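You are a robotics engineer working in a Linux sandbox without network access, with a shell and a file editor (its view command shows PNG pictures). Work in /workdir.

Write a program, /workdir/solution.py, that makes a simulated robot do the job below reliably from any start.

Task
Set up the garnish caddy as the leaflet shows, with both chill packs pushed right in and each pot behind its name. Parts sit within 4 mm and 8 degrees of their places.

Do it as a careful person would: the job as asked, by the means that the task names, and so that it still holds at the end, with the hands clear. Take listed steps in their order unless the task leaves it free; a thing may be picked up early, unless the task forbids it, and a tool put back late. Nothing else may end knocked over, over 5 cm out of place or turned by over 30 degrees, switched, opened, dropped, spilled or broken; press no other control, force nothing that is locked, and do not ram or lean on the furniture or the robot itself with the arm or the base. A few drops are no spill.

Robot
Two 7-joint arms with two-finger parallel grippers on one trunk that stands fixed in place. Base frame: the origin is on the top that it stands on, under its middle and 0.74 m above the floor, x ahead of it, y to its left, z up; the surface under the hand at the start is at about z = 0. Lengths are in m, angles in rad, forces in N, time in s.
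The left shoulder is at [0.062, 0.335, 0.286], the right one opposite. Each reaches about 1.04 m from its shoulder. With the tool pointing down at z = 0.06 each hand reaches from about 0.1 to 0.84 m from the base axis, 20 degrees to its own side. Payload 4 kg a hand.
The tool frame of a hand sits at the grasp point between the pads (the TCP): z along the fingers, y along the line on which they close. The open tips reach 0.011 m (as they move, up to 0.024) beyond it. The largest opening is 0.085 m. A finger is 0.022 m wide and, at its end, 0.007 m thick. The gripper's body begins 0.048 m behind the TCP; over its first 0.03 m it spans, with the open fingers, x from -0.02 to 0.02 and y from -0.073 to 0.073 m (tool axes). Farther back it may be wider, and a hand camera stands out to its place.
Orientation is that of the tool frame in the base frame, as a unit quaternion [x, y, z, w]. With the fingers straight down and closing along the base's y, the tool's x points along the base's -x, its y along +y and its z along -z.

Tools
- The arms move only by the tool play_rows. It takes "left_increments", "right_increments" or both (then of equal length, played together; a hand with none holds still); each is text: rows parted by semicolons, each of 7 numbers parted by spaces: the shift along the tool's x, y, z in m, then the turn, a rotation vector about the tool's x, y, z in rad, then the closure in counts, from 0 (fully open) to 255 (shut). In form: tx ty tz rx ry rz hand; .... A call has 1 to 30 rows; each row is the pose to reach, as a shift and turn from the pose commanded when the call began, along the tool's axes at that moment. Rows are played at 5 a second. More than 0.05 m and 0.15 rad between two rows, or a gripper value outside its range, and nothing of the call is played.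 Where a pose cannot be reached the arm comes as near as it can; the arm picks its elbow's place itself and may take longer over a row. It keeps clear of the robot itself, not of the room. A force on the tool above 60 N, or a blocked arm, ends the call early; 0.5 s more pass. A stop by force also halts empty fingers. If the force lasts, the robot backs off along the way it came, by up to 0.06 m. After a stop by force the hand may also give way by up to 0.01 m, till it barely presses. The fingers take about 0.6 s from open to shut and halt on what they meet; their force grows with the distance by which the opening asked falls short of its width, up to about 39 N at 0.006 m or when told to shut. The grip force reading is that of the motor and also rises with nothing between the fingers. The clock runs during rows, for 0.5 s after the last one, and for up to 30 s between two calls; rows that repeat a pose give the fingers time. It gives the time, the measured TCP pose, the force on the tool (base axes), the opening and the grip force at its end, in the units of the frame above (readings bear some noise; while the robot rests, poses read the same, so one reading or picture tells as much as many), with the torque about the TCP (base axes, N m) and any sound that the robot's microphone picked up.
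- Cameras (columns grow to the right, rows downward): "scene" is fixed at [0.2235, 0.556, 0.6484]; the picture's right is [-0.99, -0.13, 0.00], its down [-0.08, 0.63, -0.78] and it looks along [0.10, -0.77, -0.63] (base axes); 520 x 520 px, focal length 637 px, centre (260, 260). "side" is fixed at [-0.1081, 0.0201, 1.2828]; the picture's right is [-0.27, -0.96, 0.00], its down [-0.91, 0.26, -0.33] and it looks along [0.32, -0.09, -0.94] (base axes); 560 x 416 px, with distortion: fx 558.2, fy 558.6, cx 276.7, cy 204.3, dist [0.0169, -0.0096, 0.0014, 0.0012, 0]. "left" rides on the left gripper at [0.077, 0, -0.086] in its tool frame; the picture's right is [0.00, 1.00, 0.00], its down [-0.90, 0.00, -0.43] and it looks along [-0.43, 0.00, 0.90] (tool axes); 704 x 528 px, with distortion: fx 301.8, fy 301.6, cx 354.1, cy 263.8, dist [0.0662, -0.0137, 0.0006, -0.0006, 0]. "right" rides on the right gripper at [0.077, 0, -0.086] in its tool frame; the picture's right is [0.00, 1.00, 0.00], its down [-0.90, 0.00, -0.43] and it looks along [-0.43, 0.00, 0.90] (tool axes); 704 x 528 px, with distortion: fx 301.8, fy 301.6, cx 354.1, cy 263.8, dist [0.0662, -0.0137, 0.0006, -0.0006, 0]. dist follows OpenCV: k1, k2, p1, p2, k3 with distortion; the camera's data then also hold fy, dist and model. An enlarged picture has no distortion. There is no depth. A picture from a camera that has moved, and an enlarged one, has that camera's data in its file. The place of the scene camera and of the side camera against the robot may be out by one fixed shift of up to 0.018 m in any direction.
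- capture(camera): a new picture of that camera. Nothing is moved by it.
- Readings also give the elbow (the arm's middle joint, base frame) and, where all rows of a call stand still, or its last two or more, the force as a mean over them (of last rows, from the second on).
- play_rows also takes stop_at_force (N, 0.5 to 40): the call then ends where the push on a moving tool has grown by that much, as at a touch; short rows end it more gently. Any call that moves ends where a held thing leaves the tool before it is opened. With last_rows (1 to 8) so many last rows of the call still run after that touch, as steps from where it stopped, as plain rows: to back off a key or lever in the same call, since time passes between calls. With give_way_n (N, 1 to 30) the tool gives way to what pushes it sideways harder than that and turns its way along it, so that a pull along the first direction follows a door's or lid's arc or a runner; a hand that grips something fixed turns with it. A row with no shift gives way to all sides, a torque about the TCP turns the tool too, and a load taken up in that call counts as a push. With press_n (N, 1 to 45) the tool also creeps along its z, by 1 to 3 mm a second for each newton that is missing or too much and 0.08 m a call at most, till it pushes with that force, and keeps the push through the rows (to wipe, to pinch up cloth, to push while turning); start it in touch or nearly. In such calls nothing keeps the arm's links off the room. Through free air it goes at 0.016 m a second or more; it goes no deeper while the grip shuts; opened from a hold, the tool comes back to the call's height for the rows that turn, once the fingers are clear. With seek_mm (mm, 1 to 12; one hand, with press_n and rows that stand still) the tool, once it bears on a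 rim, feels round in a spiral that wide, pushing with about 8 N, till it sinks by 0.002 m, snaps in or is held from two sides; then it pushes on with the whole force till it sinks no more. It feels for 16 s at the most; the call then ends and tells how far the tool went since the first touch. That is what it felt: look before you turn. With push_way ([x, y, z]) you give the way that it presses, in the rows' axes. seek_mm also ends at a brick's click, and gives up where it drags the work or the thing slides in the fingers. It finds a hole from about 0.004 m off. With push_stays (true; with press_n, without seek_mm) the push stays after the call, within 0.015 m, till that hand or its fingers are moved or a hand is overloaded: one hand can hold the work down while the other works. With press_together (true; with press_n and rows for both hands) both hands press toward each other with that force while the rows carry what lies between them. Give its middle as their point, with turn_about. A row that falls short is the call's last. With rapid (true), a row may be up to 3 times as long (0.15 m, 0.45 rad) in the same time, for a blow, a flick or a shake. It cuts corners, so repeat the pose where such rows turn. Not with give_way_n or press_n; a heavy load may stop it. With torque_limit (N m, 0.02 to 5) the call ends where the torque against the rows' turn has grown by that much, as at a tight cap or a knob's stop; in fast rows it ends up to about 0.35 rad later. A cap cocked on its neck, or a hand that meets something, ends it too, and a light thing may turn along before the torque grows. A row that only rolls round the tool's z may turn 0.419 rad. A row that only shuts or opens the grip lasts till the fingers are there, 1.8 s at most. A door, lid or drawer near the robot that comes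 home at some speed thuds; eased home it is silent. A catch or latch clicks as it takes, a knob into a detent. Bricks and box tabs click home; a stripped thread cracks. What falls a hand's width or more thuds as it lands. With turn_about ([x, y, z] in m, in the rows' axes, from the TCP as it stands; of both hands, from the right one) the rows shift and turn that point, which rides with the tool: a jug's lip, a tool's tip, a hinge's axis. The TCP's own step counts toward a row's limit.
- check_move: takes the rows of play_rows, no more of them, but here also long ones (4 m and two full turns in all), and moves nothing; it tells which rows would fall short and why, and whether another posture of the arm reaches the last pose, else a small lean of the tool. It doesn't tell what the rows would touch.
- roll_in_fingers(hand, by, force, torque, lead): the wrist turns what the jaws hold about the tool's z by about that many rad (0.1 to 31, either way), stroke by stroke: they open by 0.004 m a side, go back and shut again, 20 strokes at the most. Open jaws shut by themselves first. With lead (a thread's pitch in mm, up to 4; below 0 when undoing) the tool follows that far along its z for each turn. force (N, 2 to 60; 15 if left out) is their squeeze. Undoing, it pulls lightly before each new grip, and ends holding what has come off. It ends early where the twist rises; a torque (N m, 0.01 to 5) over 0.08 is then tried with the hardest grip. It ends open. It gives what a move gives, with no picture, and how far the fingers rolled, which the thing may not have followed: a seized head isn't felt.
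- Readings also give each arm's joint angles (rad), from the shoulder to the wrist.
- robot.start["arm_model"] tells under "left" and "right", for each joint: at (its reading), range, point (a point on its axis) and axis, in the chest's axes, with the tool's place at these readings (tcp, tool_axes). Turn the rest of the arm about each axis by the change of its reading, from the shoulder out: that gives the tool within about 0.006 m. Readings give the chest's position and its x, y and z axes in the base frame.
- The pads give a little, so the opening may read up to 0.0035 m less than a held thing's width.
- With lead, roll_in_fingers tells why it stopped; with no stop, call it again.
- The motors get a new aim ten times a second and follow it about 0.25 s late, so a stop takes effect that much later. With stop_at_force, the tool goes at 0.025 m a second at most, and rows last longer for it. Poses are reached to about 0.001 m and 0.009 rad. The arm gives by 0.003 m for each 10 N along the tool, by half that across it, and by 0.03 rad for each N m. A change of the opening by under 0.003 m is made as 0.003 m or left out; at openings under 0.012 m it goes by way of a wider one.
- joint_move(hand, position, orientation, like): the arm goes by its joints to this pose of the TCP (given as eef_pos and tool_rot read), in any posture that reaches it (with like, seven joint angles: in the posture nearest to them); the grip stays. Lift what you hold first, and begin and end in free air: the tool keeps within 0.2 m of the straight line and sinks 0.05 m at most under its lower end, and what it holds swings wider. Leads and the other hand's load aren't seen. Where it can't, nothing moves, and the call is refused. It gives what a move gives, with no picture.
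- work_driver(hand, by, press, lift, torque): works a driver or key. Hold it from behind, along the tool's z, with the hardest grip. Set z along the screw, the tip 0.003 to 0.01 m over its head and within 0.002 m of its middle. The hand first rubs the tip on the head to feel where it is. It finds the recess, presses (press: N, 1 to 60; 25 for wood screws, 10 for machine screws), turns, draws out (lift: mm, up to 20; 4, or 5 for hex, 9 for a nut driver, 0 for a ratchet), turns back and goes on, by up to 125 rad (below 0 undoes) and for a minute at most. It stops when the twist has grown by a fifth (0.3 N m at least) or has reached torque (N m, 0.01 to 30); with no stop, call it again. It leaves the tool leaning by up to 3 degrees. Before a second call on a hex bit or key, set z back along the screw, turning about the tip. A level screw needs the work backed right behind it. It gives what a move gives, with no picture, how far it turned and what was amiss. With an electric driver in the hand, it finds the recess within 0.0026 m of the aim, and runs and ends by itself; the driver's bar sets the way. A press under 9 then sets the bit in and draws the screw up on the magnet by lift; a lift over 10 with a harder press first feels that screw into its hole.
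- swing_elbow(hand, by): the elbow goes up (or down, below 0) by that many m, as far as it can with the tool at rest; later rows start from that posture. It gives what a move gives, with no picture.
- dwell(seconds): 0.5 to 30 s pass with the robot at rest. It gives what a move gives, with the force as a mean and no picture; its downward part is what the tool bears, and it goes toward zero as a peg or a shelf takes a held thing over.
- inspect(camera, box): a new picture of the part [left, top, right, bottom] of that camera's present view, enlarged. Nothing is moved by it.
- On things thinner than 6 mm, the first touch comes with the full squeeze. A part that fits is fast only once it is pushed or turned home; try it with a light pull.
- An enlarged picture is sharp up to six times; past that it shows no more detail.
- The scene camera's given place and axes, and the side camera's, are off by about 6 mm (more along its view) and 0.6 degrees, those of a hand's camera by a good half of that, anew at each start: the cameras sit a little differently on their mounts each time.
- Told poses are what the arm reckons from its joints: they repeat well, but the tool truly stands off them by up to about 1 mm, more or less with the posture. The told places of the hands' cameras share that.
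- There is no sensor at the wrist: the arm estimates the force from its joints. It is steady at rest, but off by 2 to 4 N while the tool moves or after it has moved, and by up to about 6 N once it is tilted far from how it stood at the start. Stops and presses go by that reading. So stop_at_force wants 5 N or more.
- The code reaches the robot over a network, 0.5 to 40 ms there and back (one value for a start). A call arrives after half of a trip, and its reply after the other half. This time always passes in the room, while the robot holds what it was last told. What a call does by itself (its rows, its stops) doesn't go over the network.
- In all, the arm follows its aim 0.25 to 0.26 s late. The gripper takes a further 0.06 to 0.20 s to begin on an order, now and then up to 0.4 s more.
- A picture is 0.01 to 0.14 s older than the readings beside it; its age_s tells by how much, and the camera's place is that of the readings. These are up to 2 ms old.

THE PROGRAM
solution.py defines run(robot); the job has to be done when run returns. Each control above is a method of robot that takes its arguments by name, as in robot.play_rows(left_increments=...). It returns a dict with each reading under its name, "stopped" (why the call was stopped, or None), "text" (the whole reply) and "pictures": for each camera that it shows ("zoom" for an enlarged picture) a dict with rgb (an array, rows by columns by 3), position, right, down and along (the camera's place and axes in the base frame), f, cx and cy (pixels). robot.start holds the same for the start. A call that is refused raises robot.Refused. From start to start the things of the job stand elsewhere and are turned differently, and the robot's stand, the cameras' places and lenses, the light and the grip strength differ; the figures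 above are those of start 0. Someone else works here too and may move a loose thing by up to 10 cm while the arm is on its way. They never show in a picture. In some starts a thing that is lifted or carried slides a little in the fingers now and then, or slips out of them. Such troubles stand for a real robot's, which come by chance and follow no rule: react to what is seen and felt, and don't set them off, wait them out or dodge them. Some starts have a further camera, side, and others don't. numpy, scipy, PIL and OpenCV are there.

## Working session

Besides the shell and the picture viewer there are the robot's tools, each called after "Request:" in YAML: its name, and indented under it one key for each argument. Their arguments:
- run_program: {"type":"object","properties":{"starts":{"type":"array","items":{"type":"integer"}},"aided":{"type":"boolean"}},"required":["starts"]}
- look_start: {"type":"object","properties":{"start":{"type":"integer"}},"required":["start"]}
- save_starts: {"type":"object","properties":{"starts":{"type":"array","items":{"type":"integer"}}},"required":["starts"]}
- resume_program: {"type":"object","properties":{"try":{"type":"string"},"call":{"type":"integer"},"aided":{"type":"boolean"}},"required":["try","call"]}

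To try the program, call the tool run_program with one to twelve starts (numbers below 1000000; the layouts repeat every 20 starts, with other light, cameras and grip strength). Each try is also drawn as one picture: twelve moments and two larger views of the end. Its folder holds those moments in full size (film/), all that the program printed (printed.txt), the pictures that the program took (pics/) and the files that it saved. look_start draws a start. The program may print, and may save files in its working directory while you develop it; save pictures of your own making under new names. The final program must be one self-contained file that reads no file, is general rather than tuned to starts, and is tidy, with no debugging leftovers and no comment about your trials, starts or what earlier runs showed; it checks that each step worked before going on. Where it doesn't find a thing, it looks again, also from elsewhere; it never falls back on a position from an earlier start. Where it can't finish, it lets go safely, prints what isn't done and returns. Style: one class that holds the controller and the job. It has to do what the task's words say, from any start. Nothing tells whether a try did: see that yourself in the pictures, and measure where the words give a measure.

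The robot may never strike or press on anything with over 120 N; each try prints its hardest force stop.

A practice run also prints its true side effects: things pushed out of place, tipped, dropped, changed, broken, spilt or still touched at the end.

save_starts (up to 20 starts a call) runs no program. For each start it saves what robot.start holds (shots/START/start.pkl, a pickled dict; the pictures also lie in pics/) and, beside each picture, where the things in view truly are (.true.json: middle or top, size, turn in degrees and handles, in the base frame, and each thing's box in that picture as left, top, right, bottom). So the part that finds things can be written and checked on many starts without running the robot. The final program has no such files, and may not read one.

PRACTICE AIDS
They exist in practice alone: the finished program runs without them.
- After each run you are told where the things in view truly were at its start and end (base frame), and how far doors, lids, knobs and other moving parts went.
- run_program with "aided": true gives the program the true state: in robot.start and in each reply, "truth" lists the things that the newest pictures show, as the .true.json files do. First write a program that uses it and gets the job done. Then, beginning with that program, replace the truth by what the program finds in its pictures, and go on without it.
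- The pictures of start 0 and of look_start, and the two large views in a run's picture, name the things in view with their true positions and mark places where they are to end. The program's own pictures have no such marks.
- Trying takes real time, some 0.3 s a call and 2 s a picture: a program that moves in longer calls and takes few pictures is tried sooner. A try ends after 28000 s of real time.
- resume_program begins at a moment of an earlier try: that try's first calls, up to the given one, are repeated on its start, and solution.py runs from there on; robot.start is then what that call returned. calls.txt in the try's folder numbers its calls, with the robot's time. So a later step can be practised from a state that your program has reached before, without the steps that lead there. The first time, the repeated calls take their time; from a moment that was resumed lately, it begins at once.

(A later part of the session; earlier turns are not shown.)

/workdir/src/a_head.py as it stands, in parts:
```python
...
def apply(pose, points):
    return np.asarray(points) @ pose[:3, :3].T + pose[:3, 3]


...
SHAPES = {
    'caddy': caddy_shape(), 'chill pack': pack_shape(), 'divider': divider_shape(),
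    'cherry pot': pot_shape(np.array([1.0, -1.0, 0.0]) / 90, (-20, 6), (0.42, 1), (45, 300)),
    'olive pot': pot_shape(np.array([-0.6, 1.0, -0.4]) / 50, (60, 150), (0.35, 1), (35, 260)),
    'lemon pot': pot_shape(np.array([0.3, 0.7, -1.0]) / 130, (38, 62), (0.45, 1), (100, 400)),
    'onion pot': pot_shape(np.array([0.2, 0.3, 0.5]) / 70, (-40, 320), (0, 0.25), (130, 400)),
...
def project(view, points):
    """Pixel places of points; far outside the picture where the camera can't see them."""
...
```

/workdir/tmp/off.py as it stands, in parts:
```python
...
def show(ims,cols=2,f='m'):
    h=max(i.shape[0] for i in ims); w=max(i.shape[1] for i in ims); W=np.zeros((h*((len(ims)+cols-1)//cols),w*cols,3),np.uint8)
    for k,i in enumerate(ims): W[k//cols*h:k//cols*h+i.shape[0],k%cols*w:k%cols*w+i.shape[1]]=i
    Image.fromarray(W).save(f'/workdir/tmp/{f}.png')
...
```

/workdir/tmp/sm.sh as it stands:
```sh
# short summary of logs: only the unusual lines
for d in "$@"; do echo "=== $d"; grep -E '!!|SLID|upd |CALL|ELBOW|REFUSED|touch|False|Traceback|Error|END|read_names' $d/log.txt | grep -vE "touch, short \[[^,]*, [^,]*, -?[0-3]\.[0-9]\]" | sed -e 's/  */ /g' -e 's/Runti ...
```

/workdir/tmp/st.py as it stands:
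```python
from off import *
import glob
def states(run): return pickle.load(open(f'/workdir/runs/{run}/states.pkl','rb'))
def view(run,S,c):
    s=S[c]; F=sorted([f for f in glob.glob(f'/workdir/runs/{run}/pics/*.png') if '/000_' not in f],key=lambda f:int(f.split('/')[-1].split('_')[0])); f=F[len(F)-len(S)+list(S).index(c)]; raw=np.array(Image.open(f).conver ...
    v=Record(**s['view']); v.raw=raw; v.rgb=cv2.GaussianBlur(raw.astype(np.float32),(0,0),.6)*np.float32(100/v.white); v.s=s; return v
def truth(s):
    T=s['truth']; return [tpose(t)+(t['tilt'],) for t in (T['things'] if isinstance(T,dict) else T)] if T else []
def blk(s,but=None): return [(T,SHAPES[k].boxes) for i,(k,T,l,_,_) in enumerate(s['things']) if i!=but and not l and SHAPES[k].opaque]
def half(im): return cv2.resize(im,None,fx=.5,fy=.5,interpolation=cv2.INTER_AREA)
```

```bash
cd /workdir && grep DROP runs/014_*/log.txt | sed -e 's/runs\/014_start//' -e 's/\/log.txt//' -e "s/'//g" | cut -c1-190
cat > tmp/dd.py <<'E'
from st import *
def drops(kind=None):
    out=[]
    for r in sorted(glob.glob('/workdir/runs/014_start*')+glob.glob('/workdir/runs/01[5-9]_start*')+glob.glob('/workdir/runs/02*_start*')):
        run=r.split('/')[-1]
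        try: S=states(run)
        except Exception: continue
        for c,s in S.items():
            if 'drop' in s and (kind is None or kind in s['drop']['kind']):
                d=s['drop']; nm={'hood':'clear hood'}.get(d['kind'],d['kind'])
                T=[t for c2 in d['calls'] for t in (S[c2]['truth']['things'] if isinstance(S[c2]['truth'],dict) else S[c2]['truth']) if t['name']==nm]
                known=[apply(p,SHAPES[k].middle) for i,(k,p,l,_,_) in enumerate(s['things']) if k==d['kind'] and not l and i!=d['index']]
                T=[t for t in T if all(norm(np.array(t['centre'])*1000-k)>8 for k in known)]
                T=sorted(T,key=lambda t:norm(np.array(t['centre'][:2])*1000-d['P'][:2]))
                out.append(Record(run=run,S=S,s=s,name=run.split('start')[1]+':'+str(d['calls'][-1]),centre=np.array(T[0]['centre'])*1000 if T else None,tilt=T[0]['tilt'] if T else None,yaw=T[0]['yaw'] if T else None,**d))
    return out
def crop(v,P,r=60,size=200,im=None):
    q=project(v,P[None])[0]; h=r*v.focus[0]/max(apply(inv(v.camera),P)[2],20)
    M=np.array([[size/2/h,0,size/2-q[0]*size/2/h],[0,size/2/h,size/2-q[1]*size/2/h]]); return cv2.warpAffine(v.raw if im is None else im,M,(size,size),flags=cv2.INTER_CUBIC)
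E
cat > tmp/t20.py <<'E'
from dd import *
D=drops('divider'); ims=[]
for d in D[int(sys.argv[1]):int(sys.argv[2])]:
    print(d.name,d.centre,d.tilt,d.row,d.lift)
    row=[crop(view(d.run,d.S,c),d.centre if d.centre is not None else d.P,60,170) for c in d.calls]
    cv2.putText(row[0],d.name,(2,14),0,.5,(255,255,0)); ims+=row+[row[0]*0]*(5-len(row))
show(ims,10)
E
cd tmp && python3 t20.py 0 18
```

```text
14:[60 138s] DROP {kind: divider, row: 8, lift: 6, index: 12} [398.  90. 101.] [([0.42, 0.104, 0.024], 59.0, 90)] 5
14:[92 201s] DROP {kind: divider, row: 13, lift: 6, index: 11} [388.  21. 105.] [([0.403, 0.049, 0.034], -2.0, 25)] 5
14:[124 264s] DROP {kind: divider, row: 9, lift: 6, index: 10} [437. 111. 105.] [([0.419, 0.103, 0.023], 142.0, 112)] 5
14:[180 361s] DROP {kind: olive pot, row: 11, lift: 8, index: 3} [297.  48. 127.] [([0.285, 0.061, 0.037], -117.0, 0)] 5
14:[258 513s] DROP {kind: onion pot, row: 17, lift: 8, index: 5} [ 360. -125.  128.] [([0.365, -0.125, 0.079], -90.0, 25)] 5
14:[287 574s] DROP {kind: pick cup, row: 6, lift: 6, index: 8} [ 429. -188.  113.] [([0.451, -0.19, 0.046], -173.0, 0)] 5
14:[318 632s] DROP {kind: hood, row: 10, lift: 8, index: 9} [380. -42. 132.] [([0.5, -0.005, 0.042], -95.0, 180)] 5
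15:[56 126s] DROP {kind: chill pack, row: 6, lift: 7, index: 6} [ 274. -259.  100.] [([0.264, -0.282, 0.02], -92.0, 0)] 5
15:[104 223s] DROP {kind: chill pack, row: 3, lift: 7, index: 7} [ 392. -284.   76.] [([0.387, -0.284, 0.02], -85.0, 0)] 5
15:[134 287s] DROP {kind: divider, row: 4, lift: 6, index: 12} [414. 175. 102.] [([0.413, 0.175, 0.039], 0.0, 6)] 4
15:[166 342s] DROP {kind: divider, row: 9, lift: 6, index: 11} [415.  90. 105.] [([0.437, 0.126, 0.029], 90.0, 75)] 5
15:[198 401s] DROP {kind: divider, row: 18, lift: 6, index: 10} [360.   9. 106.] [([0.366, 0.009, 0.073], 90.0, 32)] 5
15:[230 462s] DROP {kind: pick cup, row: 10, lift: 6, index: 8} [ 349. -164.  114.] [([0.371, -0.124, 0.073], -68.0, 47)] 5
16:[138 241s] DROP {kind: cherry pot, row: 10, lift: 8, index: 2} [348. 104. 122.] [([0.301, 0.185, 0.036], 160.0, 90)] 5
16:[170 306s] DROP {kind: olive pot, row: 6, lift: 8, index: 3} [240. 111. 122.] [([0.241, 0.109, 0.037], -102.0, 0)] 5
16:[217 401s] DROP {kind: lemon pot, row: 9, lift: 8, index: 4} [257. 210.  79.] [([0.257, 0.212, 0.037], 153.0, 0)] 4
16:[251 471s] DROP {kind: onion pot, row: 11, lift: 8, index: 5} [344.  -5. 121.] [([0.361, 0.035, 0.089], -35.0, 56)] 5
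16:[283 529s] DROP {kind: pick cup, row: 4, lift: 6, index: 8} [ 487. -344.  113.] [([0.487, -0.385, 0.015], 180.0, 90)] 5
16:[314 584s] DROP {kind: hood, row: 7, lift: 8, index: 9} [444. -38. 126.] [([0.465, -0.036, 0.042], -88.0, 0)] 5
17:[60 133s] DROP {kind: divider, row: 9, lift: 6, index: 12} [393.  70. 101.] [([0.388, 0.123, 0.025], -174.0, 56)] 5
17:[92 191s] DROP {kind: divider, row: 5, lift: 6, index: 11} [442. 158. 105.] [([0.45, 0.176, 0.039], 0.0, 0)] 5
17:[124 251s] DROP {kind: divider, row: 9, lift: 6, index: 10} [435. 111. 105.] [([0.472, 0.105, 0.014], -95.0, 90)] 5
17:[180 347s] DROP {kind: olive pot, row: 15, lift: 8, index: 3} [359. -18. 127.] [([0.36, -0.039, 0.075], 180.0, 90)] 5
17:[245 479s] DROP {kind: onion pot, row: 8, lift: 8, index: 5} [336.  67. 127.] [([0.331, 0.114, 0.037], -96.0, 0)] 5
17:[275 536s] DROP {kind: pick cup, row: 6, lift: 6, index: 8} [ 294. -178.  113.] [([0.299, -0.177, 0.046], 79.0, 0)] 5
17:[306 596s] DROP {kind: hood, row: 9, lift: 8, index: 9} [403. -41. 131.] [([0.428, -0.037, 0.042], -90.0, 0)] 5
18:[58 135s] DROP {kind: chill pack, row: 10, lift: 7, index: 6} [ 276. -168.  101.] [([0.266, -0.193, 0.02], -92.0, 0)] 5
18:[106 234s] DROP {kind: chill pack, row: 6, lift: 7, index: 7} [ 384. -262.  100.] [([0.388, -0.285, 0.02], -84.0, 0)] 5
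18:[140 300s] DROP {kind: divider, row: 15, lift: 6, index: 12} [368. -56. 101.] [([0.366, -0.052, 0.058], 0.0, 104)] 5
18:[168 355s] DROP {kind: divider, row: 6, lift: 6, index: 11} [437. 142. 105.] [([0.444, 0.164, 0.054], 5.0, 0)] 4
18:[196 409s] DROP {kind: divider, row: 5, lift: 6, index: 10} [475. 164. 105.] [([0.485, 0.177, 0.039], 0.0, 3)] 4
18:[228 471s] DROP {kind: pick cup, row: 8, lift: 6, index: 8} [ 318. -122.  114.] [([0.312, -0.112, 0.046], -30.0, 0)] 5
19:[138 238s] DROP {kind: cherry pot, row: 8, lift: 8, index: 2} [342. 150. 122.] [([0.337, 0.193, 0.037], -80.0, 0)] 5
19:[170 300s] DROP {kind: olive pot, row: 9, lift: 8, index: 3} [286.  63. 122.] [([0.272, 0.078, 0.037], -105.0, 0)] 5
19:[218 410s] DROP {kind: lemon pot, row: 11, lift: 8, index: 4} [285. 100. 121.] [([0.281, 0.125, 0.037], -106.0, 0)] 4
19:[248 470s] DROP {kind: onion pot, row: 5, lift: 8, index: 5} [331. 120. 111.] [([0.332, 0.119, 0.037], -100.0, 0)] 4
19:[280 528s] DROP {kind: pick cup, row: 6, lift: 6, index: 8} [ 449. -267.  113.] [([0.482, -0.297, 0.046], -1.0, 0)] 5
19:[311 585s] DROP {kind: hood, row: 8, lift: 8, index: 9} [423. -38. 127.] [([0.436, -0.038, 0.042], -88.0, 0)] 5
20:[60 137s] DROP {kind: divider, row: 15, lift: 6, index: 12} [ 369. -107.  102.] [([0.364, -0.098, 0.057], 0.0, 97)] 5
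20:[92 198s] DROP {kind: divider, row: 7, lift: 6, index: 11} [450. 125.  94.] [([0.449, 0.125, 0.039], 0.0, 0)] 5
20:[124 259s] DROP {kind: divider, row: 8, lift: 6, index: 10} [446.  74. 105.] [([0.482, 0.076, 0.029], 90.0, 94)] 5
20:[180 359s] DROP {kind: olive pot, row: 8, lift: 8, index: 3} [283.  15. 127.] [([0.281, 0.014, 0.037], -39.0, 0)] 5
22:[138 233s] DROP {kind: cherry pot, row: 9, lift: 8, index: 2} [295. 126. 121.] [([0.284, 0.18, 0.036], -103.0, 90)] 5
22:[170 296s] DROP {kind: olive pot, row: 10, lift: 8, index: 3} [241.  37. 121.] [([0.211, 0.059, 0.037], -177.0, 0)] 5
22:[222 405s] DROP {kind: lemon pot, row: 4, lift: 8, index: 4} [195. 175. 100.] [([0.194, 0.176, 0.037], 140.0, 0)] 5
22:[256 475s] DROP {kind: onion pot, row: 12, lift: 8, index: 5} [297. -29. 121.] [([0.307, -0.016, 0.097], -107.0, 52)] 5
22:[288 536s] DROP {kind: pick cup, row: 5, lift: 6, index: 8} [ 223. -140.  114.] [([0.201, -0.13, 0.046], -147.0, 0)] 5
22:[320 597s] DROP {kind: hood, row: 3, lift: 8, index: 9} [417. -35.  95.] [([0.416, -0.034, 0.042], -88.0, 0)] 5
23:[60 134s] DROP {kind: divider, row: 9, lift: 6, index: 12} [394.  70. 101.] [([0.399, 0.098, 0.034], -25.0, 0)] 5
23:[92 194s] DROP {kind: divider, row: 6, lift: 6, index: 11} [437. 141. 105.] [([0.447, 0.17, 0.054], -2.0, 0)] 5
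23:[124 253s] DROP {kind: divider, row: 5, lift: 6, index: 10} [475. 162. 106.] [([0.484, 0.177, 0.039], 0.0, 0)] 5
23:[237 453s] DROP {kind: onion pot, row: 11, lift: 8, index: 5} [345.  -4. 127.] [([0.341, 0.04, 0.115], -86.0, 0)] 5
23:[269 510s] DROP {kind: pick cup, row: 8, lift: 6, index: 8} [ 413. -237.  113.] [([0.462, -0.169, 0.027], -104.0, 90)] 5
23:[300 567s] DROP {kind: hood, row: 10, lift: 8, index: 9} [383. -43. 132.] [([0.503, -0.042, 0.04], -90.0, 136)] 5
4:[147 259s] DROP {kind: olive pot, row: 4, lift: 8, index: 3} [190.  61. 101.] [([0.191, 0.059, 0.037], -104.0, 0)] 5
4:[199 373s] DROP {kind: lemon pot, row: 14, lift: 8, index: 4} [260.  -7. 121.] [([0.217, -0.04, 0.036], -94.0, 90)] 5
4:[233 442s] DROP {kind: onion pot, row: 4, lift: 8, index: 5} [280.  67. 101.] [([0.279, 0.066, 0.037], -100.0, 0)] 5
4:[267 507s] DROP {kind: pick cup, row: 7, lift: 6, index: 8} [ 228. -152.  113.] [([0.213, -0.135, 0.046], 79.0, 0)] 5
4:[298 566s] DROP {kind: hood, row: 7, lift: 8, index: 9} [395. -87. 126.] [([0.417, -0.085, 0.042], -88.0, 0)] 5
14:60 [420. 104.  24.] 90 8 6
14:92 [403.  49.  34.] 25 13 6
14:124 [419. 103.  23.] 112 9 6
15:134 [413. 175.  39.] 6 4 6
15:166 [437. 126.  29.] 75 9 6
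15:198 [366.   9.  73.] 32 18 6
17:60 [388. 123.  25.] 56 9 6
17:92 [450. 176.  39.] 0 5 6
17:124 [472. 105.  14.] 90 9 6
18:140 [366. -52.  58.] 104 15 6
18:168 [444. 164.  54.] 0 6 6
18:196 [485. 177.  39.] 3 5 6
20:60 [364. -98.  57.] 97 15 6
20:92 [449. 125.  39.] 0 7 6
20:124 [482.  76.  29.] 94 8 6
23:60 [399.  98.  34.] 0 9 6
23:92 [447. 170.  54.] 0 6 6
23:124 [484. 177.  39.] 0 5 6
```

View /workdir/tmp/m.png

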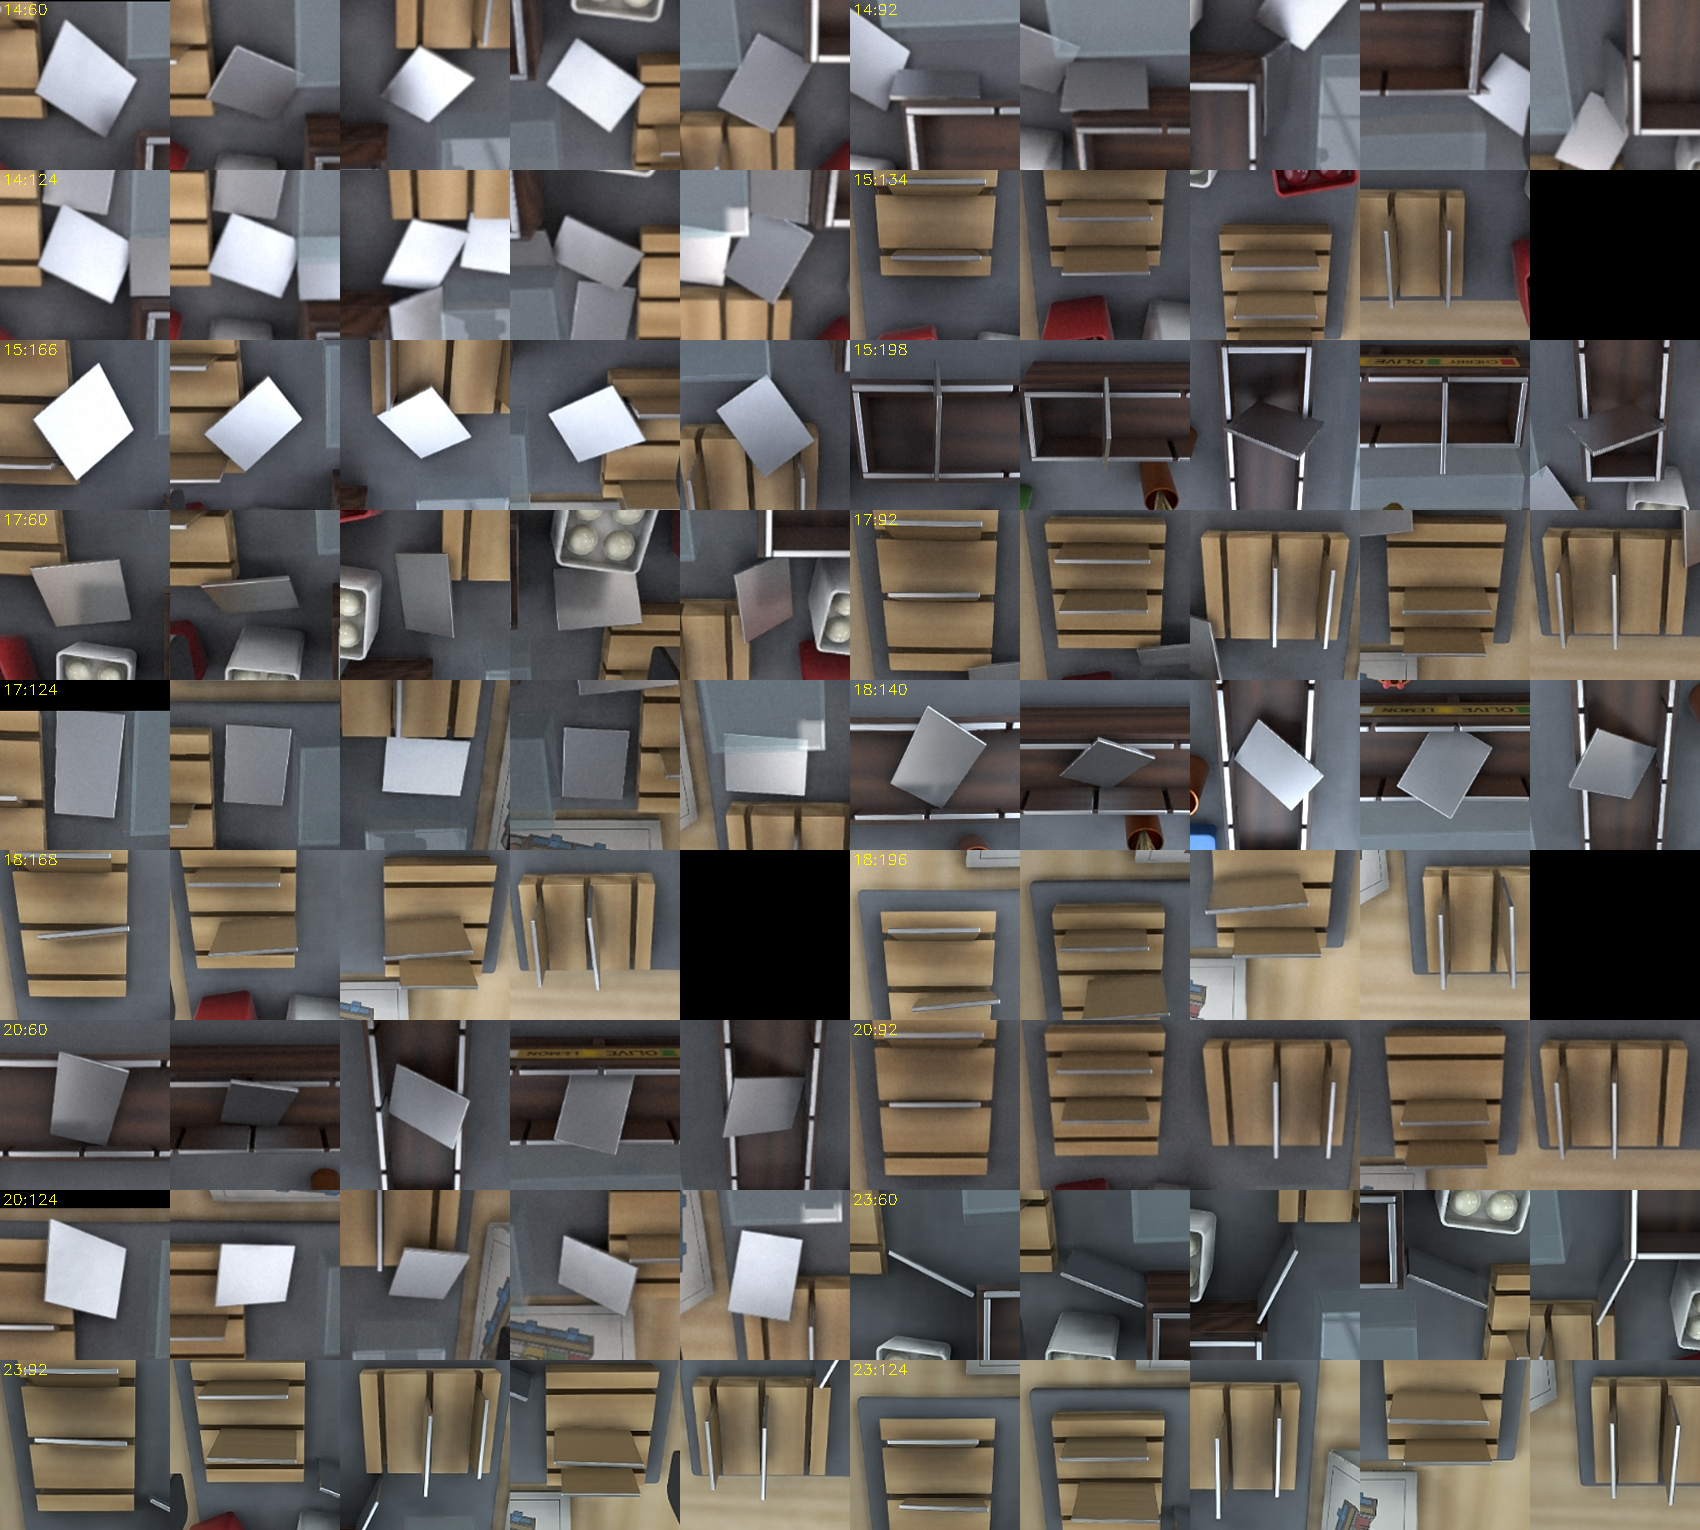

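```bash
cd /workdir/tmp && python3 -c "
import cv2; print(cv2.__version__, cv2.createLineSegmentDetector())"
cat > t21.py <<'E'
from dd import *
D=[d for d in drops() if d.kind!='divider' and (d.tilt>5 or d.centre[2]>60)]; ims=[]
for d in D:
    print(d.name,d.kind,d.centre,d.tilt,d.row,d.lift)
    row=[crop(view(d.run,d.S,c),d.centre,130 if d.kind=='hood' else 60,170) for c in d.calls]
    cv2.putText(row[0],d.name,(2,14),0,.5,(255,255,0)); ims+=row+[row[0]*0]*(5-len(row))
show(ims,10)
E
python3 t21.py; ls ../runs/013_start2 ../runs/013_start2/film
```

```text
4.12.0 < cv2.LineSegmentDetector 0x7fbcbd758c10>
14:258 onion pot [ 365. -125.   79.] 25 17 8
14:318 hood [500.  -5.  42.] 180 10 8
15:230 pick cup [ 371. -124.   73.] 47 10 6
16:138 cherry pot [301. 185.  36.] 90 10 8
16:251 onion pot [361.  35.  89.] 56 11 8
16:283 pick cup [ 487. -385.   15.] 90 4 6
17:180 olive pot [360. -39.  75.] 90 15 8
22:138 cherry pot [284. 180.  36.] 90 9 8
22:256 onion pot [307. -16.  97.] 52 12 8
23:237 onion pot [341.  40. 115.] 0 11 8
23:269 pick cup [ 462. -169.   27.] 90 8 6
23:300 hood [503. -42.  40.] 136 10 8
4:199 lemon pot [217. -40.  36.] 90 14 8
../runs/013_start2:
calls.txt
film
film.png
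log.txt
pics
printed.txt
q.pkl
solution.py
states.pkl

../runs/013_start2/film:
00_0s.png
01_31s.png
02_80s.png
03_107s.png
04_139s.png
05_190s.png
06_267s.png
07_343s.png
08_433s.png
09_540s.png
10_744s.png
11_856s.png
```

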